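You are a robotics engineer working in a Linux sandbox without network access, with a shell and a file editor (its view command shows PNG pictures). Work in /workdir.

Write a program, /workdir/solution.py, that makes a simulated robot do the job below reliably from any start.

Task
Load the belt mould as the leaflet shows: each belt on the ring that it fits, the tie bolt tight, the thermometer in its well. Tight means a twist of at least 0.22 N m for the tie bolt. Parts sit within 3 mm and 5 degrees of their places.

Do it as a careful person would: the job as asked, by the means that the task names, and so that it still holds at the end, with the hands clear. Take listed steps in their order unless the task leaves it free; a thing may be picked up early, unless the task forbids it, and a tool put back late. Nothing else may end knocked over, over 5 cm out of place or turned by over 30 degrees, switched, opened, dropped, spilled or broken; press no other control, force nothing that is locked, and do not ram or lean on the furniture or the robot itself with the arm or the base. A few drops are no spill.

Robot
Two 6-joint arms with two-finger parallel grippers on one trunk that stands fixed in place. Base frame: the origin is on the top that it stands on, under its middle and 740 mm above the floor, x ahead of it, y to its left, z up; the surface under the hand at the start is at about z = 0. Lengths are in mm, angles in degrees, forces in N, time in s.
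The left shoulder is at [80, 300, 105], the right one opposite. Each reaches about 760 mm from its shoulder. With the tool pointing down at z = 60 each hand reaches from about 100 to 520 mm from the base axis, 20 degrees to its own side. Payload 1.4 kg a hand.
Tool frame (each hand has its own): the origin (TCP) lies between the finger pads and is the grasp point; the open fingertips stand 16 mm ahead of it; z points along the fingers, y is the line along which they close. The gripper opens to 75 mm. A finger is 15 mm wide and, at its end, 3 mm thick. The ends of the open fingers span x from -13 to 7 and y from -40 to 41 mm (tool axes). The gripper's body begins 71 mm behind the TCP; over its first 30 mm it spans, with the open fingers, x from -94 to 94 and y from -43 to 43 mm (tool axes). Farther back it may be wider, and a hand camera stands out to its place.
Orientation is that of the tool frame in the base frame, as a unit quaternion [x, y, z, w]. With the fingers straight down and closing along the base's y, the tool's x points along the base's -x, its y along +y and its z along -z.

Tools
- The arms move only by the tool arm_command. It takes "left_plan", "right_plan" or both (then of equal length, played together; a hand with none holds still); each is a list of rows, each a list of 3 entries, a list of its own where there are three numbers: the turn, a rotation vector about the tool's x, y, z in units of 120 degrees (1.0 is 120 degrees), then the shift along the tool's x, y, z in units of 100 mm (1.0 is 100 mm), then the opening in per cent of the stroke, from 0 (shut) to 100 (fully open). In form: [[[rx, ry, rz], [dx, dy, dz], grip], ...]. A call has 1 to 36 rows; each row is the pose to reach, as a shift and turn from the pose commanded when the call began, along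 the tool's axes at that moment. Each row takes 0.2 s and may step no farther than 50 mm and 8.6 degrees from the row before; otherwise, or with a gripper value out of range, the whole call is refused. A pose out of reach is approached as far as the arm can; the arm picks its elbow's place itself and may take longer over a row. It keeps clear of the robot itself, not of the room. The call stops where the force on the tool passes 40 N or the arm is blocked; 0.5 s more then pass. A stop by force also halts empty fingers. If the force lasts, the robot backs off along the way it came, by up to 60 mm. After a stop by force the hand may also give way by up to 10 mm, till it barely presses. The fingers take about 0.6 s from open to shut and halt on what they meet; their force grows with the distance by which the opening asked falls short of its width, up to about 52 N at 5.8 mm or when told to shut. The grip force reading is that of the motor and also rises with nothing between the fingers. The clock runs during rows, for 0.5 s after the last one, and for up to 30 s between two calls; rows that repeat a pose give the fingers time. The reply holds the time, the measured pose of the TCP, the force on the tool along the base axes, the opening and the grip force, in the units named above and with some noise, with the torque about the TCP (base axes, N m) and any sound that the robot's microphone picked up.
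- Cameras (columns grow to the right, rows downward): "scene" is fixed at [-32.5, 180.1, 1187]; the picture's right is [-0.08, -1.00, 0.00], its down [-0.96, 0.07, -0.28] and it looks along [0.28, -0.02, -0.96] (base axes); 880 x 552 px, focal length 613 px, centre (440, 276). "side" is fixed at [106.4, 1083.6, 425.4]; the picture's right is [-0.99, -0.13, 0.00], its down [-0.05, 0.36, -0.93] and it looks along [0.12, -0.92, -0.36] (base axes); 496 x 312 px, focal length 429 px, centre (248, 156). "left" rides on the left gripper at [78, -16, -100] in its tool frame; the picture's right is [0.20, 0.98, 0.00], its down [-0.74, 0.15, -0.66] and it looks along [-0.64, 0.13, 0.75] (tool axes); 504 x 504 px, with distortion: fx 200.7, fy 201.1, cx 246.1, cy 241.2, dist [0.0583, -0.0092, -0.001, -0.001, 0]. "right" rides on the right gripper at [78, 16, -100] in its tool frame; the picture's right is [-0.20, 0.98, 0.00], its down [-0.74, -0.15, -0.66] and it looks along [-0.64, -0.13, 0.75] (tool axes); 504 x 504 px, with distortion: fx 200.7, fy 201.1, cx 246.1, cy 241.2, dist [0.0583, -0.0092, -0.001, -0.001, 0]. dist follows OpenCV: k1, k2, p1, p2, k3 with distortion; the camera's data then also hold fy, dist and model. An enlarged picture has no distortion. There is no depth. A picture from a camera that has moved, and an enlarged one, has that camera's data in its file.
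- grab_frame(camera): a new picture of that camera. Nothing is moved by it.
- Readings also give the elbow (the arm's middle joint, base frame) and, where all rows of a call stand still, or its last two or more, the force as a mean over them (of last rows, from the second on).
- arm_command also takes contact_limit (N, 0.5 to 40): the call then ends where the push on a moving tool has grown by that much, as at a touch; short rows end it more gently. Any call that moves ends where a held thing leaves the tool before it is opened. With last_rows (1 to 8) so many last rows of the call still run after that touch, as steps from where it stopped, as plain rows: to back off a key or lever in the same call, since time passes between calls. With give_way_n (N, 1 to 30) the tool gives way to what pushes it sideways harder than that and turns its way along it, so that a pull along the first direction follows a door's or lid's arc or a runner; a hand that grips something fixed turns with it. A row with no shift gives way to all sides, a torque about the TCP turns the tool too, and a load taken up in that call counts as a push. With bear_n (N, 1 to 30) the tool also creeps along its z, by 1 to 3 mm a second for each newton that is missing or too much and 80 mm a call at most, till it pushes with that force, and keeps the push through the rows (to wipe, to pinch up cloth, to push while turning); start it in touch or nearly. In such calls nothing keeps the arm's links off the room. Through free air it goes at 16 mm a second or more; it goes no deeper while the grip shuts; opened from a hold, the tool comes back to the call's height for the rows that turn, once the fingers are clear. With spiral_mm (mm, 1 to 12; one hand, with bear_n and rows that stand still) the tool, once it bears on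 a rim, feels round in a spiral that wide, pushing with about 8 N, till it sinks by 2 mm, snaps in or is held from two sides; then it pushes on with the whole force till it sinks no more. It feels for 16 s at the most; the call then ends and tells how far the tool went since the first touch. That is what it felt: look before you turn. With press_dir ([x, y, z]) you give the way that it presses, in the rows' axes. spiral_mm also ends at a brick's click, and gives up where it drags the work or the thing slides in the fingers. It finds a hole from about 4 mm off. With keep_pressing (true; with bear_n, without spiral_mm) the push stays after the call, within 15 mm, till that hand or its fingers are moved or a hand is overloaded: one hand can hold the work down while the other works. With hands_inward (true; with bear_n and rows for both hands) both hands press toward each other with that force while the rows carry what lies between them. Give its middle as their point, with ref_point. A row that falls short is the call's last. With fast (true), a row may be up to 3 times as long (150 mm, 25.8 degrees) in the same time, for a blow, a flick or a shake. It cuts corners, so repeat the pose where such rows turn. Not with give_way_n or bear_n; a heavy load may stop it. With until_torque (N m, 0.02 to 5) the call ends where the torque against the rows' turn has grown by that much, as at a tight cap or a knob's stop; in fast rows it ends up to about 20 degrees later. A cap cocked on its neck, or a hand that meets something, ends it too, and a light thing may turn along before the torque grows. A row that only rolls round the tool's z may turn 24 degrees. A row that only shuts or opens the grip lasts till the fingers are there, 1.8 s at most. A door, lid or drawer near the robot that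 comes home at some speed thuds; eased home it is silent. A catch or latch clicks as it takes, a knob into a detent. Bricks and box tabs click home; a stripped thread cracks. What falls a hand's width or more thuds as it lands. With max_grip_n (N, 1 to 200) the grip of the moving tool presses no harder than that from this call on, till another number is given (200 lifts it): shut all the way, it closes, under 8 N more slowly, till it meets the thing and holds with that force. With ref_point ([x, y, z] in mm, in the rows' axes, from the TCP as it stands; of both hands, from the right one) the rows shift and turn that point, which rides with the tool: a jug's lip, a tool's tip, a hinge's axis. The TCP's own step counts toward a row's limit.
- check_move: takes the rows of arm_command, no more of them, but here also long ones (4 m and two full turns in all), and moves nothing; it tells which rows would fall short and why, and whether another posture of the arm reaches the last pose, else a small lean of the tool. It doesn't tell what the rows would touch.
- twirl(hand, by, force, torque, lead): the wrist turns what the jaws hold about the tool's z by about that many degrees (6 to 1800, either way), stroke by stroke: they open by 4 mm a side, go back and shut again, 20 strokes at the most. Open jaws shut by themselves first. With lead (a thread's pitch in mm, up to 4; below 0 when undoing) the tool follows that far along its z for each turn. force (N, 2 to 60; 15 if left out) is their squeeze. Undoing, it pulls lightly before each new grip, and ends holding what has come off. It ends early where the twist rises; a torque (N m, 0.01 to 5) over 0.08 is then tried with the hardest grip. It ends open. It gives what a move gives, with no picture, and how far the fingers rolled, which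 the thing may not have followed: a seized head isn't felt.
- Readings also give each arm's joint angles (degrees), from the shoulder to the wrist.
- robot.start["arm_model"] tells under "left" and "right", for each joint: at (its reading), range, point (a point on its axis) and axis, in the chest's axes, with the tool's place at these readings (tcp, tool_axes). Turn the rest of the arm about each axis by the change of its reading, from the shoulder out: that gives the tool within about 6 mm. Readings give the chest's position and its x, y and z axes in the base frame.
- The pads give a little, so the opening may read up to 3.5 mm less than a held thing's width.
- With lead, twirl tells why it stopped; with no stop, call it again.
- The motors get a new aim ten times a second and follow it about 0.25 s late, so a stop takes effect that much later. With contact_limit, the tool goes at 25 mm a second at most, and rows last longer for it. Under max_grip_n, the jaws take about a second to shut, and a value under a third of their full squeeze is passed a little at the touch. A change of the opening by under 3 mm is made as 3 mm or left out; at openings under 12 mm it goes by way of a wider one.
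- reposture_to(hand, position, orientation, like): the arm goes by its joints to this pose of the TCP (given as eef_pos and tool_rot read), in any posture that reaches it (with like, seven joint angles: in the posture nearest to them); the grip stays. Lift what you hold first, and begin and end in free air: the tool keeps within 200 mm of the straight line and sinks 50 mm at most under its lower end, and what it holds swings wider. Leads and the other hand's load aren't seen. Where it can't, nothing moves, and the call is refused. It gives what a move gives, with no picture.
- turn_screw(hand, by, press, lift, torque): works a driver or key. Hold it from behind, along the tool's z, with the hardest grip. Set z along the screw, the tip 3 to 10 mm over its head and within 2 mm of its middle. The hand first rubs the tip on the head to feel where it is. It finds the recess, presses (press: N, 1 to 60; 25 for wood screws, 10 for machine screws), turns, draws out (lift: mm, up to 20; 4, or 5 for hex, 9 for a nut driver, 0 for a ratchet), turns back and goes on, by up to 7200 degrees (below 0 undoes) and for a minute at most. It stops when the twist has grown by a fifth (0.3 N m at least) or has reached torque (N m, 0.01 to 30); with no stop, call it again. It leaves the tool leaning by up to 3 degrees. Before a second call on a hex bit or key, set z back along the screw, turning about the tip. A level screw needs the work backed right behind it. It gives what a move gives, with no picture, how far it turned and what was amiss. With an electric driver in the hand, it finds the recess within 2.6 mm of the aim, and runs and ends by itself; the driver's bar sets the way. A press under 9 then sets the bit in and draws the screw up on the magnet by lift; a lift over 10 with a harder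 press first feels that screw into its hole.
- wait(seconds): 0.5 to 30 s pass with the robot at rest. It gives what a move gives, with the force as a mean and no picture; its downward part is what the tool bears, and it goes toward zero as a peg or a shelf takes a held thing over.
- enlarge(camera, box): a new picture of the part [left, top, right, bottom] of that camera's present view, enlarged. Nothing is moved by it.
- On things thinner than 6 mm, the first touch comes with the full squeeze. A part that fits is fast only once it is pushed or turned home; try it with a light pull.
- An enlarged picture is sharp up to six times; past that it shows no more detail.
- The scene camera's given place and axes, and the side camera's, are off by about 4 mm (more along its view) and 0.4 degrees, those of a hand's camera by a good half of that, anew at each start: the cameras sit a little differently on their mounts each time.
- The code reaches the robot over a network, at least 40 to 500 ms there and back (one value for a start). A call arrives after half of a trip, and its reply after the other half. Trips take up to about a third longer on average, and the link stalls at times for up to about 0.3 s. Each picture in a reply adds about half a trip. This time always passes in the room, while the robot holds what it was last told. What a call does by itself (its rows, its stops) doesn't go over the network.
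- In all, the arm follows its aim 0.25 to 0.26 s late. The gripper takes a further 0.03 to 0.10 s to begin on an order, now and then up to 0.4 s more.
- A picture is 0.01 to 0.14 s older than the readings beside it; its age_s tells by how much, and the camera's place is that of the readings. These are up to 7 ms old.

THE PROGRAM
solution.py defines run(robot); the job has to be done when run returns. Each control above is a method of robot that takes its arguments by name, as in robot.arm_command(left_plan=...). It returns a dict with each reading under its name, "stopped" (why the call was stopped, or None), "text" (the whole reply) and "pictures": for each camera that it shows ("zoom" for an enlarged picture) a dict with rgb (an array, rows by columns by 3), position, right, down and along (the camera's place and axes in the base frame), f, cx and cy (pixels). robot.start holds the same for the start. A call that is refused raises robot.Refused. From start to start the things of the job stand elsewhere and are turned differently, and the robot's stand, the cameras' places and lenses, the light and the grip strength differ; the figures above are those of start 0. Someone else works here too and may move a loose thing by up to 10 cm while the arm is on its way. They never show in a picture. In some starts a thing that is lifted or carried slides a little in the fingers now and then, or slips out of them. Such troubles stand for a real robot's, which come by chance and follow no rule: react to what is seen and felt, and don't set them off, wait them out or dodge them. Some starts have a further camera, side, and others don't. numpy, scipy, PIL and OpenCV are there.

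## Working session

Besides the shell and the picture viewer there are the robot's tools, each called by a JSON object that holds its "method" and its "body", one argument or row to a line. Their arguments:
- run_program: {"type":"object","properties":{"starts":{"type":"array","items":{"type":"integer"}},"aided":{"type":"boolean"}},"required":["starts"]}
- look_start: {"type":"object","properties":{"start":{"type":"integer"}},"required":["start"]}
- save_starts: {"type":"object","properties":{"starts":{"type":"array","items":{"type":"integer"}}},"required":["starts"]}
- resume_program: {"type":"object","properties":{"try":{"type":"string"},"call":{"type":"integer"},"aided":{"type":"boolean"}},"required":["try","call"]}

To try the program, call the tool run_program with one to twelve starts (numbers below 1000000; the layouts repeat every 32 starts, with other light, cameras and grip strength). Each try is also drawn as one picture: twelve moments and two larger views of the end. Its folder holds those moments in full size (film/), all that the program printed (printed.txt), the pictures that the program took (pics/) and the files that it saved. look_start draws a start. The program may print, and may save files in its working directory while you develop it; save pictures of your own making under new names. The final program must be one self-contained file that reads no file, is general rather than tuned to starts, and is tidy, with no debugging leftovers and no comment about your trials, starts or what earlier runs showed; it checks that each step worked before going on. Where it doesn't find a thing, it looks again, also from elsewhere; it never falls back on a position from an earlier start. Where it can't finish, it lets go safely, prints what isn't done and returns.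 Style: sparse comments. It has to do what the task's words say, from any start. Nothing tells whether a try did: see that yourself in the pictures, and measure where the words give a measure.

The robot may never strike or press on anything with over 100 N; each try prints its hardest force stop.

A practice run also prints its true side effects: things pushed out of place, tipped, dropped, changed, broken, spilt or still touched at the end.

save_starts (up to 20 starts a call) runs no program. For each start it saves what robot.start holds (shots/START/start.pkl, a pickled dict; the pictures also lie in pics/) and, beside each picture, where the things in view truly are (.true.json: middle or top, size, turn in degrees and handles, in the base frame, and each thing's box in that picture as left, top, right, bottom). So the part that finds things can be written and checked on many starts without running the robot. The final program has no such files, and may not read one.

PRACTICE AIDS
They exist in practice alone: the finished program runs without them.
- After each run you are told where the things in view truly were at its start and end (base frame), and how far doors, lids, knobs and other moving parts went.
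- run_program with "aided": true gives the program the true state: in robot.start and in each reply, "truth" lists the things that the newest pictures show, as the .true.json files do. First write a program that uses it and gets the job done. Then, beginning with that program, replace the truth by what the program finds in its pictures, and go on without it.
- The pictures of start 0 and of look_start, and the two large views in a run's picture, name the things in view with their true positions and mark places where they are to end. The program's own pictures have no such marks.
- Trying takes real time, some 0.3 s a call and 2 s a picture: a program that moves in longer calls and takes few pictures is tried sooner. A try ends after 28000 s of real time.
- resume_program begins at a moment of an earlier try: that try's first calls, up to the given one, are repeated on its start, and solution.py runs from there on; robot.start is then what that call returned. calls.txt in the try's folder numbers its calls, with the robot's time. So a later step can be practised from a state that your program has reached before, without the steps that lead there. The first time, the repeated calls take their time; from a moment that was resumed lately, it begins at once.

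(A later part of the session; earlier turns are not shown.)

```bash
cd /workdir; cat dev/p10*.py dev/p20*.py dev/p40*.py dev/p50*.py
```

```text
"""Loads the belt mould: rings with their belts, cover, collar, tie bolt, thermometer."""
from collections import Counter
from copy import copy

import cv2
import numpy as np
from scipy import fft
from scipy.sparse.csgraph import dijkstra
from scipy.spatial import ConvexHull
from scipy.spatial.distance import cdist
from scipy.spatial.transform import Rotation

UP = np.array([0.0, 0.0, 1.0])
inv = np.linalg.inv
norm = np.linalg.norm


# ---------------------------------------------------------------- geometry

def rx(a):
    c, s = np.cos(np.radians(a)), np.sin(np.radians(a))
    return np.array([[1, 0, 0], [0, c, -s], [0, s, c]])


def ry(a):
    c, s = np.cos(np.radians(a)), np.sin(np.radians(a))
    return np.array([[c, 0, s], [0, 1, 0], [-s, 0, c]])


def rz(a):
    c, s = np.cos(np.radians(a)), np.sin(np.radians(a))
    return np.array([[c, -s, 0], [s, c, 0], [0, 0, 1]])


def rot(vector):
    return Rotation.from_rotvec(vector, degrees=True).as_matrix()


def rotvec(R):
    return Rotation.from_matrix(R).as_rotvec(degrees=True)


def pose(R=np.eye(3), p=(0, 0, 0)):
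    T = np.eye(4)
    T[:3, :3], T[:3, 3] = R, p
    return T


def shift(x=0.0, y=0.0, z=0.0):
    return pose(p=(x, y, z))


def apply(T, points):
    return np.asarray(points) @ T[:3, :3].T + T[:3, 3]


def about(R, point):
    return pose(R, point - R @ point)


def unit(v):
    v = np.asarray(v, float)
    return v / np.maximum(norm(v, axis=-1, keepdims=True), 1e-12)


def angle(a, b):
    return np.degrees(np.arccos(np.clip(unit(a) @ unit(b), -1, 1)))


def bearing(v):
    return np.degrees(np.arctan2(v[1], v[0]))


def wrap(a):
    return (a + 180) % 360 - 180


def swing(a, b):
    """The least rotation that takes direction a to direction b."""
    axis = np.cross(a, b)
    if norm(axis) < 1e-9:
        axis = np.cross(a, [0.6, 0.8, 0.01])
    return rot(unit(axis) * angle(a, b))


def blend(A, B, t):
    R = A[:3, :3] @ rot(rotvec(A[:3, :3].T @ B[:3, :3]) * t)
    return pose(R, A[:3, 3] + (B[:3, 3] - A[:3, 3]) * t)


def gap(A, B):
    return norm(A[:3, 3] - B[:3, 3]), norm(rotvec(A[:3, :3].T @ B[:3, :3]))



# ---------------------------------------------------------------- shapes
# Each shape gives its edges, what it hides from an eye, and its distance from points.
# An edge point is (place, tangent, radius); a slender shaft gives its middle line and its radius.

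def columns(*values):
    return np.stack(np.broadcast_arrays(*values), -1)


class Lathe:
    """A solid of revolution about z, from its outline of (radius, height)."""

    def __init__(self, outline, faint=()):
        self.outline = np.array(outline, float)
        self.faint = faint
        self.radius, self.top = self.outline.max(0)
        self.foot = self.outline[:, 1].min()
        self.centre = np.array([0, 0, (self.top + self.foot) / 2])
        self.bound = np.hypot(self.radius, (self.top - self.foot) / 2)
        size = ((self.top - self.foot) * 10 + 5, self.radius * 10 + 5)
        section = np.zeros(np.int32(size), np.uint8)
        cv2.fillPoly(section, [np.int32(np.round((self.outline - [0, self.foot]) * 10 + [0, 2]))], 1)
        self.section = cv2.erode(section, np.ones((3, 3), np.uint8)) > 0

    def inside(self, p):
        r = np.clip(np.hypot(p[..., 0], p[..., 1]) * 10 + 0.5, 0, self.section.shape[1] - 1)
        z = np.clip((p[..., 2] - self.foot) * 10 + 2.5, 0, self.section.shape[0] - 1)
        return self.section[z.astype(int), r.astype(int)]

    def hides(self, points, eye):
        ray = unit(eye - points)
        along = ((self.centre - points) * ray).sum(1)
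        half = self.bound ** 2 - norm(points + along[:, None] * ray - self.centre, axis=1) ** 2
        half = np.sqrt(np.maximum(half, 0))
        near, far = np.maximum(along - half, 0.3), np.minimum(along + half, norm(eye - points, axis=1))
        hidden = np.zeros(len(points), bool)
        i = np.flatnonzero(far > near)
        t = near[i, None] + (far - near)[i, None] * np.linspace(0, 1, 48) ** 1.7
        hidden[i] = self.inside(points[i, None] + t[..., None] * ray[i, None]).any(1)
        return hidden

    def edges(self, eye, step):
        found = []
        facing, away = np.arctan2(eye[1], eye[0]), np.hypot(eye[0], eye[1])
        for i, (r, z) in enumerate(self.outline):
            if r > 0 and i not in self.faint:
                a = facing + np.linspace(0, 2 * np.pi, max(12, int(2 * np.pi * r / step)), endpoint=False)
                found.append(columns(r * np.cos(a), r * np.sin(a), z, -np.sin(a), np.cos(a), 0, 0))
            r2, z2 = self.outline[(i + 1) % len(self.outline)]
            if r == r2 and z2 - z > 2 and 0 < r < away:
                slender = z2 - z > 15 * r
                h = np.linspace(z, z2, max(2, int((z2 - z) / step * (1 + slender))) + 2)[1:-1]
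                for a in [facing] if slender else facing + np.arccos(r / away) * np.array([1, -1]):
                    lift = slender * r * (eye[2] - h) / away
                    found.append(columns(r * np.cos(a), r * np.sin(a), h + lift, 0, 0, 1, r * slender))
        return np.vstack(found)

    def distance(self, p):
        side = np.roll(self.outline, -1, 0) - self.outline
        d = np.stack([np.hypot(p[:, 0], p[:, 1]), p[:, 2]], -1)[:, None] - self.outline
        t = np.clip((d * side).sum(-1) / (side ** 2).sum(-1), 0, 1)
        return norm(d - t[..., None] * side, axis=-1).min(1) * np.where(self.inside(p), -1, 1)


class Hull:
    """A convex solid; its edges are those of the given chains of corners."""

    def __init__(self, corners, chains=()):
        corners = np.array(corners, float)
        self.planes = np.unique(ConvexHull(corners).equations.round(5), axis=0)
        self.lines = [(corners[i], corners[j]) for chain in chains for i, j in zip(chain, chain[1:])]
        self.centre = (corners.min(0) + corners.max(0)) / 2
        self.bound = norm(corners - self.centre, axis=1).max()

    def hides(self, points, eye):
        depth = points @ self.planes[:, :3].T + self.planes[:, 3] + 0.15
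        rate = (eye - points) @ self.planes[:, :3].T + 1e-9
        enter = np.where(rate < 0, -depth / rate, 0).max(1, initial=0)
        leave = np.where(rate > 0, -depth / rate, 1).min(1, initial=1)
        return leave > enter

    def edges(self, eye, step):
        found = []
        for a, b in self.lines:
            t = np.linspace(0.06, 0.94, max(3, int(norm(b - a) / step / 1.5)))
            found.append(columns(*(a + np.outer(t, b - a)).T, *unit(b - a), 0))
        return np.vstack(found)

    def distance(self, p):
        return (p @ self.planes[:, :3].T + self.planes[:, 3]).max(1)


def block(length, width, height, bevel):
    """A box that stands on z = 0, with a bevel round its top."""
    levels = [(bevel, height), (0, height - bevel), (0, min(bevel, 1.0))]
    corners = [(i * (length / 2 - inset), j * (width / 2 - inset), z)
               for inset, z in levels for i, j in ((1, 1), (-1, 1), (-1, -1), (1, -1))]
    return Hull(corners, [(k, k + 1, k + 2, k + 3, k) for k in (0, 4, 8)])


class Body:
    """Shapes fixed to one another."""

    def __init__(self, *members):
        members = [m if isinstance(m, tuple) else (m, np.eye(4)) for m in members]
        self.members = [(shape, T, inv(T)) for shape, T in members]
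        centres = np.array([apply(T, shape.centre) for shape, T in members])
        bounds = np.array([shape.bound for shape, _ in members])
        self.centre = centres[bounds.argmax()]
        self.bound = (norm(centres - self.centre, axis=1) + bounds).max()

    def hides(self, points, eye):
        return np.any([shape.hides(apply(back, points), apply(back, eye)) for shape, _, back in self.members], 0)

    def edges(self, eye, step):
        found = [(shape.edges(apply(back, eye), step), T) for shape, T, back in self.members]
        return np.vstack([np.c_[apply(T, e[:, :3]), e[:, 3:6] @ T[:3, :3].T, e[:, 6]] for e, T in found])

    def distance(self, p):
        return np.min([shape.distance(apply(back, p)) for shape, _, back in self.members], 0)


class Balls:
    """A cluster of balls, as it stands for an arm."""

    def __init__(self, centres, radii):
        self.centres, self.radii = centres, radii
        self.centre = centres.mean(0)
        self.bound = (norm(centres - self.centre, axis=1) + radii).max()

    def hides(self, points, eye):
        far = norm(points - eye, axis=1, keepdims=True)
        along = np.clip((points - eye) / far @ (self.centres - eye).T, 0, far)
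        return (norm(self.centres - eye, axis=1) ** 2 - along ** 2 < self.radii ** 2).any(1)

    def distance(self, p):
        return (cdist(p, self.centres) - self.radii).min(1)


def post(radius, foot, top):
    return Lathe([(0, foot), (radius, foot), (radius, top), (0, top)])


def spigot(z):
    return [(9, z), (9, z + 3.2), (7.4, z + 5), (6.25, z + 5), (4.75, z + 3)]


def ring(size):
    r = size / 2
    return Lathe([(4.75, 0), (r, 0.5), (r, 8), (r - 4, 8), (r - 4, 18.75), (r - 5.57, 21)] + spigot(21),
                 faint=(0, 3, 6))


def belt(size):
    return Lathe([(size / 2 - 3.3, 0), (size / 2, 0), (size / 2, 12), (size / 2 - 3.3, 12)])


def well(radius, foot, top, hole):
    return Lathe([(radius, foot), (radius, top - 1), (radius - 1, top), (hole + 2, top), (hole, top - 3),
                  (hole, foot)], faint=(5,))


WELL_AT = np.array([68.0, 0.0, 48.0])
COVER = Lathe([(4.75, 0), (19, 0.3), (19, 12.9), (18, 14)] + spigot(14), faint=(0, 4))
COLLAR = Lathe([(4.75, 0), (14, 0.4), (14, 16), (6.75, 16), (4.75, 14)], faint=(0,))
BASE = Body(block(180, 120, 18, 2), Lathe([(4.75, 18)] + spigot(18), faint=(0,)),
            (well(10, 18, 48, 2.5), shift(WELL_AT[0])))
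HOLDER = Body(block(130, 60, 12, 1.5), (well(10, 12, 90, 4.75), shift(-35)), (well(10, 12, 42, 2.5), shift(36)))
LEAFLET = Hull([(x, y, z) for y, z in ((-96, 0), (53, 265), (96, 0)) for x in (-210, 210)], [(0, 1, 3, 2, 0)])
ROLL = post(80, 0, 40)
BOARD = Hull([(x, y, z) for x in (-900, 900) for y in (105, 300) for z in (0, 150)])
BOXES = Hull([(x, y, z) for x in (-750, -400) for y in (-75, 110) for z in (0, 105)])
PEDESTAL = Hull([(x, y, z) for x in (-41, 41) for y in (-106, 106) for z in (-20, 64)])
MAST = Lathe([(0, 0), (58, 0), (58, 45), (38, 70), (38, 600), (0, 600)])
# The bolt and the thermometer have their origin at the tip and their z towards the head.
BOLT = Lathe([(0, 0), (2.8, 0), (4, 2.5), (4, 144), (10, 144), (11, 145), (11, 154), (18.7, 154), (18.7, 168.3),
              (14.5, 168.3), (14.5, 170), (0, 170)], faint=(1, 2, 3, 4, 6, 9))
THERMOMETER = Lathe([(0, 0), (1.9, 3), (1.9, 50.5), (5.5, 50.5), (5.5, 55.5), (17.5, 55.5), (19, 57), (19, 68),
                     (0, 68)], faint=(1, 2, 4))
FINGER = Hull([(-33.4, 0.7, -18.8), (-6.5, -0.4, 12.1), (5, 0.2, 14.5), (5.9, 2.6, 13.8), (6.2, 7.3, -13.5),
               (6.5, 0, -13), (6.5, 0, -45), (-55, 0, -45), (-6, 2.6, 12), (-55, 12, -45), (6.3, 12, -30)],
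              [(0, 1, 2, 3, 4)])
FINGER_ROOT = Hull([(6.2, 7.3, -13.5), (6.5, 24.5, -55), (6.5, 0, -13.5), (6.5, 0, -71), (6.5, 27, -66),
                    (-33, 0, -19), (-78, 0, -71), (-78, 26, -66), (-33, 7, -19)], [(0, 1)])
PALM = Hull([(x, y, z) for x in (-94, -12) for y in (-52, 52) for z in (-60, -200)])


def fingers(opening):
    mirror = pose(np.diag([1.0, -1.0, 1.0]))
    return Body(*[(shape, M @ shift(0, opening / 2))
                  for shape in (FINGER, FINGER_ROOT) for M in (np.eye(4), mirror)])


# ---------------------------------------------------------------- kinematics

SIDES = {'left': 1, 'right': -1}
LOWEST = np.array([-145.0, -85, 5, -85, -85, -114])
HIGHEST = np.array([145.0, 115, 172, 86, 85, 114])
LINKS = [((0, 0, 64), 2), ((20, 0, 41), 1), ((0, 0, 264), 1), ((245, 0, 60), 1), ((74, 0, 0), 2), ((0, 0, 0), 0)]
FLANGE = pose(ry(90), (166.27, 0, -44))


def arm_foot(hand):
    return np.array([60.0, 300.0 * SIDES[hand], 0.0])


def link_frames(hand, q):
    """Frames of the six links and of the tool, for joint angles q of any leading shape."""
    a = np.radians(np.asarray(q, float) - [0, 0, 90, 0, 0, 0])
    frames = [shift(*arm_foot(hand))]
    for j, (offset, axis) in enumerate(LINKS):
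        step = np.tile(shift(*offset), a.shape[:-1] + (1, 1))
        u, v = (axis + 1) % 3, (axis + 2) % 3
        step[..., u, u] = step[..., v, v] = np.cos(a[..., j])
        step[..., v, u] = np.sin(a[..., j])
        step[..., u, v] = -step[..., v, u]
        frames.append(frames[-1] @ step)
    return frames[1:] + [frames[-1] @ FLANGE]


def forward(hand, q):
    return link_frames(hand, q)[-1]


def inverse(hand, T):
    """Joint angles for tool poses T of any leading shape; nan where out of reach."""
    R = T[..., :3, :3]
    x, y, z = np.moveaxis(T[..., :3, 3] - R @ [44, 0, 166.27] - arm_foot(hand) - 105 * UP, -1, 0)
    turn = np.arctan2(y, x)
    radial = np.stack([np.cos(turn), np.sin(turn), 0 * turn], -1)
    across = np.stack([-np.sin(turn), np.cos(turn), 0 * turn], -1)
    sway = np.arcsin(np.clip((R[..., 2] * across).sum(-1), -1, 1))
    pitch = np.arctan2(-R[..., 2, 2], (R[..., 2] * radial).sum(-1))
    roll = np.arctan2((R[..., 0] * across).sum(-1), (R[..., 1] * across).sum(-1))
    u, v = np.hypot(x, y) - 20 - 74 * np.cos(pitch), z + 74 * np.sin(pitch)
    fore = np.hypot(245, 60)
    cosine = (u * u + v * v - 264 ** 2 - fore ** 2) / (2 * 264 * fore)
    bend = np.arccos(np.where(np.abs(cosine) <= 1, cosine, np.nan))
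    lean = np.arctan2(u, v) - np.arctan2(fore * np.sin(bend), 264 + fore * cosine)
    elbow = bend + np.arctan2(60, 245)
    return np.degrees(np.stack([turn, lean, elbow, pitch - lean - elbow + np.pi / 2, sway, roll], -1))


def slack(q):
    """Degrees left to the nearest joint limit."""
    return np.nan_to_num(np.minimum(q - LOWEST, HIGHEST - q).min(-1), nan=-99)


def downward(point, yaw, tilt=0.0):
    """A tool pose with the fingers down, leaning by tilt towards the bearing yaw."""
    return pose(rz(yaw) @ ry(180 - tilt), point)


def beads(a, b, count):
    return np.linspace(a, b, count)


ARM_BALLS = [
    (1, np.vstack([beads((0, 0, 0, 54), (0, 0, 220, 54), 6), (0, 0, 264, 70)])),
    (2, np.vstack([(20, 0, 50, 85), beads((85, 0, 58, 60), (195, 0, 60, 55), 3), (245, 0, 60, 42)])),
    (3, np.array([(50, 0, 0, 40), (74, 0, 45, 40)])),
    (5, beads((10, 0, 0, 38), (60, 0, 0, 33), 3))]
FINGER_BALLS = np.vstack([
    beads((4, 1.5, 13, 2), (3, 3.5, -14, 4), 6), beads((-5, 1.5, 12, 2), (-30, 4, -17, 4), 7),
    beads((-1, 1.5, 13, 2), (-14, 4, -15, 4), 4),
    beads((-1, 6, -26, 8), (-6, 14, -58, 15), 3), beads((-36, 6, -28, 8), (-60, 14, -58, 15), 3),
    beads((-18, 6, -26, 8), (-33, 14, -58, 15), 3)])


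def body_balls(hand):
    """Balls (x, y, z, radius) that cover the gripper's body and its camera, in the tool frame."""
    side = -16 * SIDES[hand]
    body = [(x, y, -86, 18) for x in (-76, -50, -22) for y in (-30, 0, 30)]
    return np.vstack([body, beads((86, side, -108, 21), (10, side / 2, -125, 14), 4)])


def hand_balls(hand, opening):
    finger = FINGER_BALLS + [0, opening / 2, 0, 0]
    return np.vstack([finger, finger * [1, -1, 1, 1], body_balls(hand)])


def load_balls(shape, T, every=6):
    """Balls that cover a turned part, held at the pose T."""
    balls = []
    for z in np.linspace(shape.foot + 3, shape.top - 3, int((shape.top - shape.foot) / 11) + 2):
        r = np.flatnonzero(shape.section[int(z * 10) - 25:int(z * 10) + 30].any(0)).max() / 10
        around = circle(r - 3)[0][::every] if r > 7 else np.zeros(1)
        balls.append(columns(around.real, around.imag, z, 3.5 if r > 7 else r + 1))
    balls = np.vstack(balls)
    return np.c_[apply(T, balls[:, :3]), balls[:, 3]]


def arm_balls(hand, q, carried):
    """Centres and radii of the balls that cover the arm and what rides with its tool."""
    frames = link_frames(hand, q)
    groups = ARM_BALLS + [(6, carried)]
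    centres = [balls[:, :3] @ np.swapaxes(frames[i][..., :3, :3], -1, -2) + frames[i][..., None, :3, 3]
               for i, balls in groups]
    return np.concatenate(centres, -2), np.concatenate([balls[:, 3] for _, balls in groups])


# ---------------------------------------------------------------- arms

class Trouble(Exception):
    """A step went wrong; it may be tried again."""


class Stopped(Trouble):
    """The robot has cut a move short."""


class Lost(Trouble):
    """The mould is not seen where it was."""


class Estimate:
    """A Kalman filter over named groups of numbers."""

    def __init__(self):
        self.x, self.P, self.slots = np.zeros(0), np.zeros((0, 0)), {}

    def __getitem__(self, key):
        return self.x[self.slots[key]]

    def reset(self, key, mean, sigma):
        if key not in self.slots:
            self.slots[key] = len(self.x) + np.arange(len(sigma))
            self.x, self.P = np.pad(self.x, (0, len(sigma))), np.pad(self.P, (0, len(sigma)))
        i = self.slots[key]
        self.P[i] = self.P[:, i] = 0
        self.x[i], self.P[i, i] = mean, np.square(sigma)

    def fade(self, key, kept, sigma):
        """Lets a group drift back towards its unknown state."""
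        i = self.slots[key]
        self.x[i] *= kept
        self.P[i] *= kept
        self.P[:, i] *= kept
        self.P[i, i] += (1 - kept ** 2) * np.square(sigma)

    def slopes(self, keys, function):
        value = function()
        H = np.zeros((len(value), len(self.x)))
        for i in np.concatenate([self.slots[key] for key in set(keys)]):
            if self.P[i, i] > 0:
                self.x[i] += 0.01
                H[:, i] = (function() - value) * 100
                self.x[i] -= 0.01
        return H

    def update(self, H, misfit, gate):
        """Takes in a misfit of unit noise and slopes H, unless it is too large to believe."""
        prior, weight = self.x.copy(), inv(H @ self.P @ H.T + np.eye(len(H)))
        if misfit() @ weight @ misfit() > gate ** 2:
            return False
        gain = self.P @ H.T @ weight
        for _ in range(2):
            self.x = prior + gain @ (H @ (self.x - prior) - misfit())
        self.P -= gain @ H @ self.P
        self.P = (self.P + self.P.T) / 2
        return True


class Frame:
    """A pose that rides on a parent and is known but for the motions in free."""

    def __init__(self, estimate, key, anchor, free, parent=None, pivot=None):
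        self.estimate, self.key, self.anchor, self.free, self.parent = estimate, key, anchor, free, parent
        self.pivot = anchor[:3, 3] if pivot is None else pivot
        self.keys = [key] + (parent.keys if parent else [])
        estimate.reset(key, 0, np.arange(6) < len(free))

    @property
    def local(self):
        return displaced(self.anchor, self.estimate[self.key][:len(self.free)] @ self.free, self.pivot)

    @property
    def pose(self):
        return self.parent.pose @ self.local if self.parent else self.local


def motion(values):
    return pose(rot(values[3:6]), values[:3])


WOBBLE = np.array([0.8, 0.8, 0.8, 0.25, 0.25, 0.25])
STROKE = 75.0
DROOP = np.array([0.05, 0.15, 0.15, 0.25, 0.15, 0.2])
STICKING = np.array([0.12, 0.22, 0.3, 0.2, 0.1, 0.12])
SHAKE = np.array([0.65, 1.0, -1.15, 0.7, 0.6, 0.6])


class Arm:
    """One arm. Its poses are true ones; those that the robot reads or is given are called told."""

    def __init__(self, robot, hand, estimate):
        self.robot, self.hand, self.estimate = robot, hand, estimate
        self.foot = arm_foot(hand)
        # Shift and lean of the foot, zero of each joint, sag of shoulder, elbow and wrist.
        estimate.reset(hand, [4, 0, 0, 0, -0.8, 0, 0, 1, 0, 1, 0, 0, 0, 0, 0.8],
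                       [6, 5, 3, 0.6, 1, 0.1, 1.5, 1.2, 1.2, 1.5, 2.5, 3.5, 0.5, 0.5, 0.6])
        self.keys = [hand, hand + ' wobble']
        estimate.reset(self.keys[1], 0, WOBBLE)
        self.read(robot.start)
        self.opening, self.load = STROKE, None
        self.mishaps, self.way_back, self.waypoints = [], [], []
        self.lose_track()
        mount = inv(self.told) @ View(robot.start['pictures'][hand]).T
        self.camera = Frame(estimate, hand + ' camera', mount, freedom((3, 3, 3), (0.3, 0.3, 0.3)), self)

    def read(self, reply):
        side = SIDES[self.hand]
        angles = np.array(reply[f'{self.hand}_joint angles'])[[0, 1, 3, 4, 5, 6]]
        self.q = angles * [-side, 1, 1, 1, side, -side] - [0, 0, 0, 0, 90 * side, 0]
        self.told = pose(forward(self.hand, self.q)[:3, :3], reply[f'{self.hand}_eef_pos'])
        self.rounding = inv(forward(self.hand, self.q)) @ self.told
        self.width = reply[f'{self.hand}_gripper_width']
        self.reply = reply

    def bent(self, q):
        """The true joint angles for told ones, and the true pose of the arm's stand."""
        errors = self.estimate[self.hand]
        levers = np.sin(np.radians(np.cumsum(q[..., 1:4], -1) - [0, 14, 0]))
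        q = q + errors[6:12]
        q[..., 1:4] += errors[12:15] * levers
        return q, shift(*self.foot) @ motion(errors) @ shift(*-self.foot)

    @property
    def wobble(self):
        """The error that holds only near the present posture."""
        return motion(self.estimate[self.keys[1]])

    def at(self, q):
        true, stand = self.bent(q)
        return stand @ forward(self.hand, true) @ self.wobble

    @property
    def pose(self):
        return self.at(self.q) @ self.rounding

    def joints(self, T):
        """Told joint angles that bring the tool to the true pose T."""
        stand = self.bent(self.q)[1]
        true = q = inverse(self.hand, inv(stand) @ T @ inv(self.wobble))
        for _ in range(2):
            q = q + true - self.bent(q)[0]
        return q

    def balls(self, q, carried):
        true, stand = self.bent(q)
        centres, radii = arm_balls(self.hand, true, carried)
        return apply(stand, centres), radii

    def lose_track(self):
        """Rows count from the pose last commanded, which is not read; it is learnt from where the arm settles."""
        self.sent, self.track = self.told, Estimate()
        free = freedom((8, 8, 8), (1.5, 1.5, 1.5))
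        self.offset = Frame(self.track, 'offset', np.eye(4), free, pivot=self.told[:3, 3])
        self.track.reset('droop', 0, DROOP)

    def keep_track(self):
        def misfit():
            return (self.aim - self.q) / STICKING

        self.track.fade('droop', 0.97, DROOP * (3 if self.load == 'bolt' else 1))
        if not self.track.update(self.track.slopes(['offset', 'droop'], misfit), misfit, 9.0):
            self.lose_track()

    @property
    def command(self):
        return self.offset.pose @ self.sent

    @property
    def aim(self):
        """The joint angles at which the arm should come to rest."""
        q = inverse(self.hand, self.command) + self.track['droop']
        return self.q if np.isnan(q).any() else q

    def play(self, qs, opening=None, **options):
        """Runs one row for each set of joint angles; raises Stopped where the arm does not get there."""
        self.opening = self.opening if opening is None else float(np.clip(opening, 0, STROKE))
        self.way_back = []
        poses, trail = [self.command], np.array([self.aim, *qs])
        for T in forward(self.hand, np.array(qs) - self.track['droop']):
            count = int(max(np.divide(gap(poses[-1], T), (48, 8.4))) / (3 if options.get('fast') else 1)) + 1
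            poses += [blend(poses[-1], T, (k + 1) / count) for k in range(count)]
        for part in np.array_split(np.array(poses[1:]), -(-len(poses[1:]) // 36)):
            rows = [[(rotvec(D[:3, :3]) / 120).tolist(), (D[:3, 3] / 100).tolist(), self.opening / STROKE * 100]
                    for D in inv(self.command) @ part]
            before = self.told
            self.read(self.robot.arm_command(**{f'{self.hand}_plan': rows}, **options))
            far, turn = gap(before, self.told)
            self.estimate.fade(self.keys[1], np.exp(-0.06 - far / 150 - turn / 30), WOBBLE)
            self.track.fade('droop', np.exp(-far / 300 - turn / 60), DROOP * (3 if self.load == 'bolt' else 1))
            self.sent = inv(self.offset.pose) @ part[-1]
            far, turn = gap(self.told, part[-1])
            short = [value for key, value in self.reply.items() if 'out of reach' in key]
            stopped = self.reply['stopped'] or far > (7 if short else 22) or turn > (6 if short else 15)
            if stopped or short:
                self.lose_track()
            if stopped:
                away = norm(trail - self.q, axis=1)
                self.way_back = list(trail[:max(np.argmax(away < away.min() + 2), 1)][::-1][:6])
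                raise Stopped(f'{self.hand} arm: {self.reply["stopped"] or short or "held back"}')

    def line(self, T, step, start=None):
        """Joint angles along a straight line of the tool to the pose T."""
        start = self.at(self.aim) if start is None else start
        far, turn = gap(start, T)
        count = int(np.ceil(max(far / step, turn / 5, 1)))
        qs = self.joints(np.array([blend(start, T, (k + 1) / count) for k in range(count)]))
        if slack(qs).min() < -1.5:
            raise Trouble(f'{self.hand} arm cannot reach')
        return list(qs)

    def settle(self, qs, opening=None, shake=1.6, shaking=0.0, free=True, **options):
        """Runs rows, then a fading shake that frees the joints from their friction."""
        sizes = np.r_[np.full(len(qs), shaking), np.linspace(shake, 0.25, 14), 0]
        qs = np.array(list(qs) + [qs[-1]] * 15)
        shake = (sizes * (-1) ** np.arange(len(qs))[::-1])[:, None] * SHAKE
        room = np.minimum(qs - LOWEST, HIGHEST - qs).min(0) + 1.5
        self.play(qs + np.clip(shake, -np.abs(room), np.abs(room)), opening, **options)
        if free:
            self.keep_track()

    def go(self, T, step=15, within=np.inf, point=(0, 0, 0), **options):
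        """Moves in a straight line, and settles anew while a point of the tool rests too far off; gives how far."""
        aim = T
        for _ in range(5):
            self.settle(self.line(aim, step), **options)
            miss = apply(T, point) - apply(self.pose, point)
            if not within < norm(miss) < 7:
                break
            aim = shift(*0.35 * miss) @ aim
        return norm(miss)

    def roll(self, angle, step, **options):
        """Turns the last joint alone to an angle, and rests there."""
        q = self.aim
        angles = np.linspace(q[5], angle, int(abs(angle - q[5]) / step) + 2)
        self.play([np.r_[q[:5], each] for each in [*angles[1:], angle, angle, angle]], **options)

    @property
    def twist(self):
        """The torque against a clockwise turn of the last joint, in N m."""
        force = self.reply.get(f'{self.hand}_mean force', self.reply[f'{self.hand}_force'])
        lever = -FLANGE[2, 3] / 1000 * self.told[:3, 0]
        return -self.told[:3, 2] @ (self.reply[f'{self.hand}_wrist_torque'] + np.cross(lever, force))

    def grip(self, opening, **options):
        self.play([self.aim] * 3, opening, **options)
```

```bash
cd /workdir; cat dev/p60*.py dev/p70*.py
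```

```text
# ---------------------------------------------------------------- knowing the table

LEAST_MERIT = dict.fromkeys(ROUND, 0.6) | {'base': 0.55, 'holder': 0.5, 'roll': 0.55, 'bolt': 0.52, 'thermometer': 0.48}
MOULD = [f'{kind} {size}' for size in SIZES for kind in ('ring', 'belt')] + ['cover', 'collar']
NEEDED = ['base', 'leaflet'] + MOULD + list(RODS)
SEATS = {f'{kind} {size}': 18 + 21 * i + rise for i, size in enumerate(SIZES) for kind, rise in (('ring', 0), ('belt', 8))}
SEATS.update(cover=123, collar=137)


def upright(T):
    return abs(T[2, 2]) > 0.95


class Table:
    """What stands where, kept up to date from pictures together with the errors of arms and cameras."""

    def __init__(self, robot):
        self.robot, self.estimate, self.things, self.stacked = robot, Estimate(), {}, {}
        self.mirages = []
        self.arms = {hand: Arm(robot, hand, self.estimate) for hand in SIDES}
        self.cameras = {hand: arm.camera for hand, arm in self.arms.items()}
        self.lenses = {camera: View(picture) for camera, picture in robot.start['pictures'].items()}
        for camera in set(self.lenses) - set(SIDES):
            T = self.lenses[camera].T
            self.cameras[camera] = Frame(self.estimate, camera, T, freedom((4, 4, 8), (0.4, 0.4, 0.4), T[:3, :3]))

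    def __getitem__(self, name):
        return self.things[name].pose

    def middle(self, name):
        return apply(self[name], SHAPES[name].centre)

    def put(self, name, T, doubt=8.0):
        """Notes a thing as lying free at the pose T."""
        if name in RODS and not upright(T):
            free = rod_freedom(T, doubt, 4.0)
        else:
            free = freedom((doubt, doubt, 0), (0, 0, 0 if isinstance(SHAPES[name], Lathe) else 3))
        self.things[name] = Frame(self.estimate, name, T, free, pivot=apply(T, SHAPES[name].centre))
        self.stacked.pop(name, None)
        for part, local in list(self.stacked.items()) * (name == 'base'):
            self.fix(part, local)

    def fix(self, name, local):
        """Notes a part as sitting on the mould, at a pose given from the base."""
        self.stacked[name] = local
        self.mount(name, self.things['base'], local, freedom((0.4, 0.4, 4 if name in RODS else 0.2)))

    def forget(self, name):
        self.stacked.pop(name, None)
        for each in [name] + list(self.stacked) * (name == 'base'):
            self.things.pop(each, None)

    def mount(self, name, parent, T, free, pivot=None):
        """Notes a thing as riding on a hand or on the base, at the pose T there."""
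        self.things[name] = Frame(self.estimate, name, T, free, parent, pivot)

    def solids(self, but=()):
        return [(SHAPES[name], thing.pose) for name, thing in self.things.items() if name not in but]

    def aim_view(self, view, but=()):
        """Gives a view its camera's best known pose and all that may hide things from it."""
        view.T, view.screens = self.cameras[view.camera].pose, self.solids(but)
        for hand, arm in self.arms.items():
            if 'fingers' not in but:
                view.screens.append((fingers(arm.width), arm.pose))
            if hand == view.camera:
                view.screens.append((PALM, arm.pose))
            else:
                centres, radii = arm.balls(arm.q, body_balls(hand))
                view.screens.append((Balls(centres, np.minimum(0.75 * radii, 45)), np.eye(4)))

    def take(self, camera, box=None):
        if box is None:
            return self.robot.grab_frame(camera=camera)['pictures'][camera]
        return self.robot.enlarge(camera=camera, box=box)['pictures']['zoom']

    def view(self, camera, picture):
        view = View(picture, camera)
        self.aim_view(view)
        return view

    def wide(self, camera):
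        return self.view(camera, self.take(camera))

    def close_up(self, camera, point, radius):
        """An enlarged view of a ball round a point."""
        lens = self.lenses[camera]
        lens.T = self.cameras[camera].pose
        half = np.clip(radius * lens.scale(point) / lens.size[1], 0.09, 0.49) * lens.size
        centre = np.clip(lens.project(point), half, lens.size - half)
        return self.view(camera, self.take(camera, np.r_[centre - half, centre + half].round().astype(int).tolist()))

    def overview(self, camera):
        width, height = self.lenses[camera].size.tolist()
        boxes = [[width * i // 3, height * j // 3, width * (i + 1) // 3, height * (j + 1) // 3]
                 for i in range(3) for j in range(3)]
        return self.view(camera, stitched(self.take(camera), [self.take(camera, box) for box in boxes], 2.4))

    def measure(self, view, frame, shape, least=0.55, blur=1.0):
        """Fits a shape that rides on a frame, and corrects the estimate by it; gives the fit if it holds."""
        camera, T, C = self.cameras[view.camera], frame.pose, view.T
        pivot = apply(T, shape.centre)
        if Contour(view, shape, T, most=60).share < 0.2:
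            return None

        def drift():
            D = C @ inv(camera.pose) @ frame.pose @ inv(T)
            return np.r_[apply(D, pivot) - pivot, rotvec(D[:3, :3])]

        H = self.estimate.slopes(camera.keys + frame.keys, drift)
        free = np.linalg.cholesky(2 * H @ self.estimate.P @ H.T + np.diag([1, 1, 1, 0.2, 0.2, 0.2])).T
        fit = Fit(view, shape, T, free, shape is BOLT)
        if fit.support < max(least, 0.62):
            fit = max(fit, Fit(view, shape, T, free, shape is not BOLT), key=lambda each: each.support)
        if fit.support < least or fit.share < 0.2 or fit.count < 15:
            return None
        noise = blur * np.hypot(0.3, 0.15 * view.scale(pivot))
        root = np.linalg.cholesky(fit.firmness * min(10, fit.count / 8) / noise ** 2 + 1e-9 * np.eye(6)).T
        back = inv(free.T)
        return fit if self.estimate.update(root @ back @ H, lambda: root @ (back @ drift() - fit.x), 6.0) else None

    def sight(self, view, name, least=0.55):
        self.aim_view(view, [name])
        fit = self.measure(view, self.things[name], SHAPES[name], least - 0.1 * (name in RODS))
        if fit and name in RODS and not self.things[name].parent:
            self.bed_down(name)
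        return fit

    def bed_down(self, name):
        """Corrects the pose of a loose rod, whose height is hard to see, so that it rests on something."""
        balls = load_balls(SHAPES[name], np.eye(4), 4)
        under = apply(self[name], balls[:, :3]) * [1, 1, 0] + 5 * UP
        sure, possible = np.zeros((2, len(balls)))
        for other in self.things:
            top = {'holder': 12, 'belt': 12, 'base': 18}.get(other.split()[0], 0)
            beside = SHAPES[other].distance(apply(inv(self[other]), under))
            sure, possible = np.maximum(sure, top * (beside < -3)), np.maximum(possible, top * (beside < 5))

        def misfit():
            heights = apply(self[name], balls[:, :3])[:, 2] - balls[:, 3] + 0.5
            return np.array([min((heights - sure).min(), 0) + max((heights - possible).min(), 0)])

        self.estimate.update(self.estimate.slopes([name], misfit), misfit, 12.0)

    def sight_fingers(self, view):
        self.aim_view(view, ['fingers'])
        view.screens = []
        arm = self.arms[view.camera]
        return self.measure(view, arm, fingers(arm.width), 0.5)

    def landmarks(self, view):
        """The things that stand still and are well within a view, the largest first."""
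        names = [name for name, thing in self.things.items() if name in ('base', 'holder', *ROUND)
                 and thing.parent not in self.arms.values()]
        px = view.project(np.array([self.middle(name) for name in names]))
        sizes = {name: SHAPES[name].bound * view.scale(self.middle(name)) for name in names}
        return sorted((name for name, p in zip(names, px) if (0 < p).all() and (p < view.size).all()
                       and 10 < sizes[name] < 600), key=sizes.get, reverse=True)

    def align(self, view, most=8):
        """Corrects the estimate by the landmarks in a view, first as a whole; gives how many fit."""
        names = self.landmarks(view)[:most]
        if len(names) > 1:
            self.aim_view(view, names)
            group = Body(*[(SHAPES[name], inv(self[names[0]]) @ self[name]) for name in names])
            self.measure(view, self.things[names[0]], group, 0.35, 6.0)
        return sum(bool(self.sight(view, name)) for name in names)

    def free_for(self, name, T):
        """Whether a thing at the pose T leaves room for those already found."""
        centre = apply(T, SHAPES[name].centre)
        for other in set(self.things) - {name, *RODS}:
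            if name in RODS and not upright(T) and other.split()[0] in ('belt', 'holder'):
                continue
            local = apply(inv(self[other]), centre[None]) * [1, 1, 0] + 5 * UP
            if SHAPES[other].distance(local)[0] < 9 or (other in ROUND and norm(local[0, :2]) < SHAPES[other].radius):
                return False
        return True

    def discover(self, search, names):
        names = [name for name in names if name not in self.things and name not in self.stacked]
        if not names:
            return
        self.aim_view(search.view)
        search.blank_out()
        found = [(score - 0.12 * sum(name == other and gap(T, S)[0] < 25 for other, S in self.mirages), name, T)
                 for name in names for score, T in search.candidates(name, self.free_for)]
        for score, name, T in sorted(found, key=lambda each: -each[0]):
            if name not in self.things and score > LEAST_MERIT[name] and self.free_for(name, T):
                self.put(name, T, 15.0)
                self.sight(search.view, name, 0.4)

    def discover_leaflet(self, view):
        self.aim_view(view)
        base = self['base']
        free = freedom((40, 20, 2), (1, 0, 4), base[:3, :3])
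        fit = max((Fit(view, LEAFLET, base @ shift(x, 340), free, True) for x in (-100, -50, 0)),
                  key=lambda fit: fit.support * fit.share ** 0.3)
        if fit.support > 0.4 and fit.share > 0.3:
            self.put('leaflet', fit.T)

    def survey(self, view, *region):
        """Adds what a view shows of the things not yet found, the large ones first."""
        search = Search(view, *region)
        self.discover(search, ['base', 'holder', 'roll'])
        if 'base' in self.things and 'leaflet' not in self.things:
            self.discover_leaflet(view.halved())
        for names in (MOULD, ['bolt'], ['thermometer']):
            self.discover(search, names)


# ---------------------------------------------------------------- moving about

RAISED = np.array([0, -27.7, 96.6, 33.1, 0, 0])
TUCKED = np.array([0, -42, 92, 82, 0, 0])
PARKED = np.array([75, -3, 60, 45, 0, 0])
# Postures that between them leave all of the table open to the fixed camera.
ASIDE = [PARKED, np.array([125, 30, 18, 80, 0, 0]), np.r_[-5, PARKED[1:]], np.r_[40, PARKED[1:]]]
EFFORT = np.array([6.0, 6.0, 5.0, 3.5, 3.0, 1.5])


def shortfall(value, enough):
    """A cost that grows from 0 to 1 as a margin shrinks from enough to nothing."""
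    return np.clip(1 - value / enough, 0, None) ** 2


def lifted(T, height):
    return shift(z=height) @ T


def parked(arm, posture=PARKED):
    return np.r_[posture[0] * SIDES[arm.hand], posture[1:]]


class Room:
    """The free space for one arm, with what it holds."""

    def __init__(self, table, arm, opening=None, but=(), alone=False):
        self.arm = arm
        self.carried = self.riding(table, arm, arm.opening if opening is None else opening, but)
        self.solids = table.solids([*but, *(each.load for each in table.arms.values())]) + [(MAST, np.eye(4))]
        self.solids += [(PEDESTAL, shift(*each.foot)) for each in table.arms.values() if each is not arm]
        if 'leaflet' in table.things:
            self.solids += [(BOARD, table['leaflet']), (BOXES, table['leaflet'])]
        for other in table.arms.values():
            if other is not arm:
                carried = self.riding(table, other, other.width, but)
                self.solids.append((Balls(*other.balls(parked(other) if alone else other.q, carried)), np.eye(4)))

    @staticmethod
    def riding(table, arm, opening, but=()):
        balls = [hand_balls(arm.hand, opening)]
        if arm.load and arm.load not in but:
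            balls.append(load_balls(SHAPES[arm.load], table.things[arm.load].local))
        return np.vstack(balls)

    def gaps(self, qs, floor=0.0):
        """The least distance to anything, and to postures where the arm was stopped, for each set of joint angles."""
        centres, radii = self.arm.balls(qs, self.carried)
        gaps = np.minimum(centres[..., 2] - radii - floor, 60)
        for shape, T in self.solids:
            near = np.nonzero(norm(centres - apply(T, shape.centre), axis=-1) - radii - shape.bound < np.minimum(gaps, 40))
            if len(near[0]):
                gaps[near] = np.minimum(gaps[near], shape.distance(apply(inv(T), centres[near])) - radii[near[-1]])
        hand = centres[:, 12:]
        upper_arm = (norm(hand[:, :, None] - centres[:, None, :7], axis=-1) - radii[:7]).min(2)
        foot = PEDESTAL.distance((hand - self.arm.foot).reshape(-1, 3)).reshape(upper_arm.shape)
        gaps = np.minimum(gaps.min(1), (np.minimum(upper_arm, foot) - radii[12:]).min(1))
        for q in self.arm.mishaps:
            away = norm(centres - self.arm.balls(q, self.carried)[0], axis=-1).max(1)
            gaps = np.minimum(gaps, 5 - 3 * len(self.arm.mishaps) + away / 4)
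        return gaps

    def best(self, paths, extra=0.0, least=2.0, enough=12.0):
        """Of tool poses by [step of a path, kind, variant]: each kind's least awkward variant, and its cost."""
        paths = np.asarray(paths)
        qs = self.arm.joints(paths)
        play = slack(qs).min(0)
        heights = (paths[..., 2, :3] @ self.carried[:, :3].T + paths[..., 2, 3:] - self.carried[:, 3]).min(0)
        strain = shortfall(qs[..., 2].min(0) - 14, 35) + 2 * shortfall(play, 12) + norm(qs[0, ..., 4:] / [90, 150], axis=-1)
        strain += extra + 4 * shortfall(heights[..., self.carried[:, 3] > 10].min(-1), enough)
        strain[(play < 2) | (heights.min(-1) < least - 1)] = np.inf
        variants, costs = np.zeros(len(play), int), np.full(len(play), np.inf)
        for choice in strain.argsort(1).T:
            i = np.flatnonzero(strain[np.arange(len(play)), choice] < costs)
            if not len(i):
                break
            gaps = np.min([self.gaps(q[i, choice[i]], -enough) for q in qs], 0)
            cost = np.where(gaps < least, np.inf, 4 * shortfall(gaps, enough) + strain[i, choice[i]])
            variants[i] = np.where(cost < costs[i], choice[i], variants[i])
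            costs[i] = np.minimum(cost, costs[i])
        return variants, costs

    def route(self, start, goal):
        """Waypoints in joint space, from a road map whose roads are checked as they are wanted."""
        ends = np.array([start, goal])
        margins, places = self.gaps(ends, 10), forward(self.arm.hand, ends)[:, :3, 3]
        random = np.random.default_rng(1)
        for count, spread, least in ((250, 0.7, 22), (15, 1.5, 22), (250, 1.5, 14), (15, 2.5, 10), (250, 2.5, 6)):
            t = random.random((count, 1))
            noise = random.normal(size=(count, 6)) * random.random((count, 1)) * spread * [18, 25, 25, 10, 12, 12]
            noise[:, 3] -= noise[:, 1] + noise[:, 2]
            high = [np.r_[q[0], RAISED[1:4], q[4:] * k] for q in ends for k in (0, 1)]
            high += [np.r_[turn, TUCKED[1:]] for turn in np.linspace(start[0], goal[0], 5)]
            high += [self.arm.joints(lifted(T, rise)) for T in self.arm.at(ends) for rise in (25, 50)]
            nodes = np.vstack([start + t * (goal - start) + noise, *high, *self.arm.waypoints[-20:]])
            nodes = np.clip(nodes[~np.isnan(nodes).any(1)], LOWEST + 3, HIGHEST - 3)
            nodes = np.vstack([ends, nodes[self.gaps(nodes, 10) > least - 2]])
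            lengths = cdist(nodes * EFFORT, nodes * EFFORT)
            costs, checked = lengths + 30, set()
            while len(checked) < 900:
                total, before = dijkstra(costs, indices=0, return_predecessors=True)
                if total[1] > 1e6:
                    break
                path = [1]
                while path[0]:
                    path.insert(0, before[path[0]])
                roads = [road for road in zip(path, path[1:]) if road not in checked]
                if not roads:
                    return list(nodes[path])
                for i, j in roads:
                    qs = np.linspace(nodes[i], nodes[j], int(lengths[i, j] / 14) + 3)
                    gaps, away = self.gaps(qs, 10), cdist(forward(self.arm.hand, qs)[:, :3, 3], places)
                    clear = (gaps > (np.minimum(margins, 0.7 * margins) - 2 + away * least / 100).min(1, initial=least)).all()
                    toll = lengths[i, j] * 4 * shortfall(gaps, 40).mean() if clear else 1e7
                    costs[i, j] = costs[j, i] = costs[i, j] + toll
                    checked |= {(i, j), (j, i)}
        raise Trouble(f'no free way for the {self.arm.hand} arm')

    def paced(self, waypoints, step):
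        """Rows along straight legs in joint space, easing in and out of each leg and slow where it is tight."""
        rows = []
        for a, b in zip(waypoints, waypoints[1:]):
            qs = np.linspace(a, b, 25)
            far = norm(np.diff(self.arm.balls(qs, self.carried)[0], axis=0), axis=-1).max(1)
            speeds = np.clip(0.9 * self.gaps((qs[1:] + qs[:-1]) / 2), 10, step)
            times = np.r_[0, np.cumsum(np.maximum(far / speeds, np.abs(b - a).max() / 24 / 7) + 1e-6)]
            ramp = np.cumsum([0.4] + [1] * int(times[-1]) + [0.5, 0.1])
            rows += [a + (b - a) * t for t in np.interp(ramp / ramp[-1], times / times[-1], np.linspace(0, 1, 25))]
        return rows


class Mover:
    """Takes the arms from place to place, and their cameras to what they are to see."""

    def __init__(self, table):
        self.table, self.arms = table, list(table.arms.values())

    def other(self, arm):
        return next(each for each in self.arms if each is not arm)

    def travel(self, arm, goal, opening=None, settle=True):
        """Goes to a tool pose or to joint angles by a free way; the fingers narrow only when they are there."""
        goal = arm.joints(goal) if goal.ndim == 2 else goal
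        if slack(goal) < -1.5:
            raise Trouble(f'{arm.hand} arm cannot reach')
        widest = max(arm.opening, opening or 0)
        room = Room(self.table, arm, max(widest, arm.width))
        waypoints = room.route(arm.aim, goal)
        arm.play(room.paced(waypoints, 30 if arm.load else 40), widest)
        arm.waypoints += waypoints[:-1]
        if settle:
            arm.settle([goal], opening)

    def park(self, arm, posture=PARKED):
        if np.abs(arm.aim - parked(arm, posture)).max() > 4:
            self.travel(arm, parked(arm, posture), settle=False)

    def make_room(self, arm):
        """Takes the other arm out of the way, unless it holds something."""
        if not self.other(arm).load:
            self.park(self.other(arm))

    def vantage(self, arm, point, distance, aside=0, tilt=0):
        """A tool pose from which the hand's camera sees a point well, and its cost."""
        yaws, tilts, nearer = np.mgrid[-75:76:15, -30:91:6, 0:3].reshape(3, -1)
        ahead = bearing(point - arm.foot)
        poses = np.array([downward(point, ahead + a, t) @ shift(5, 0, distance * (0.22 * k - 1))
                          for a, t, k in zip(yaws, tilts, nearer)])
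        room = Room(self.table, arm, alone=not self.other(arm).load)
        variants, costs = room.best([[poses]], np.abs(yaws - aside) / 15 + np.abs(tilts - tilt) / 25 + nearer / 2, 20, 45)
        return poses[variants[0]], costs[0]

    def behold(self, arm, point, distance=170, aside=0, tilt=0):
        """Brings a hand's camera to look at a point; gives its wide view, or None if it cannot."""
        T, cost = self.vantage(arm, point, distance, aside, tilt)
        if np.isinf(cost):
            return None
        self.make_room(arm)
        self.travel(arm, T)
        view = self.table.wide(arm.hand)
        self.table.sight_fingers(view)
        self.table.align(view)
        return view

    def unfold(self):
        """Lifts both hands from where they start to above all that stands on the table."""
        for arm in self.arms:
            arm.play(Room(self.table, arm).paced([arm.aim, np.r_[arm.aim[0], RAISED[1:]]], 40))

    def look_from_above(self, wanted):
        """Surveys with the fixed camera, with the arms swung here and there, until the wanted things are found."""
        for posture in ASIDE:
            if all(name in self.table.things for name in wanted):
                return
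            for arm in self.arms:
                self.park(arm, posture)
            self.table.survey(self.table.overview('scene'))

    def look_around(self, wanted):
        """Goes over the table with the hands' cameras, until the wanted things are found."""
        spots = apply(self.table['base'], [(x, y, 0) for x in (0, -220, 220, -440, 440) for y in (-150, 120)])
        for spot in spots:
            if all(name in self.table.things for name in wanted):
                return
            view = self.behold(min(self.arms, key=lambda arm: self.vantage(arm, spot, 210)[1]), spot, 210)
            if view:
                self.table.survey(view, spot[:2] - 230, spot[:2] + 230)

    def calibrate(self, arm):
        """Looks at known things from several postures, which shows the errors of the arm."""
        points = [self.table.middle(name) for name in self.table.things if name in ('base', *ROUND)]
        points.sort(key=lambda point: norm(point - arm.foot) + 1000 * (point[0] < arm.foot[0] + 30))
        points = sorted(points[:7], key=lambda point: bearing(point - arm.foot))
        middle = np.mean(points, 0)
        for point, distance, aside in ((middle, 200, 0), (points[0], 150, -30), (points[-1], 150, 30),
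                                       (self.table.middle('base'), 170, -30)):
            self.behold(arm, point, distance, aside)
```

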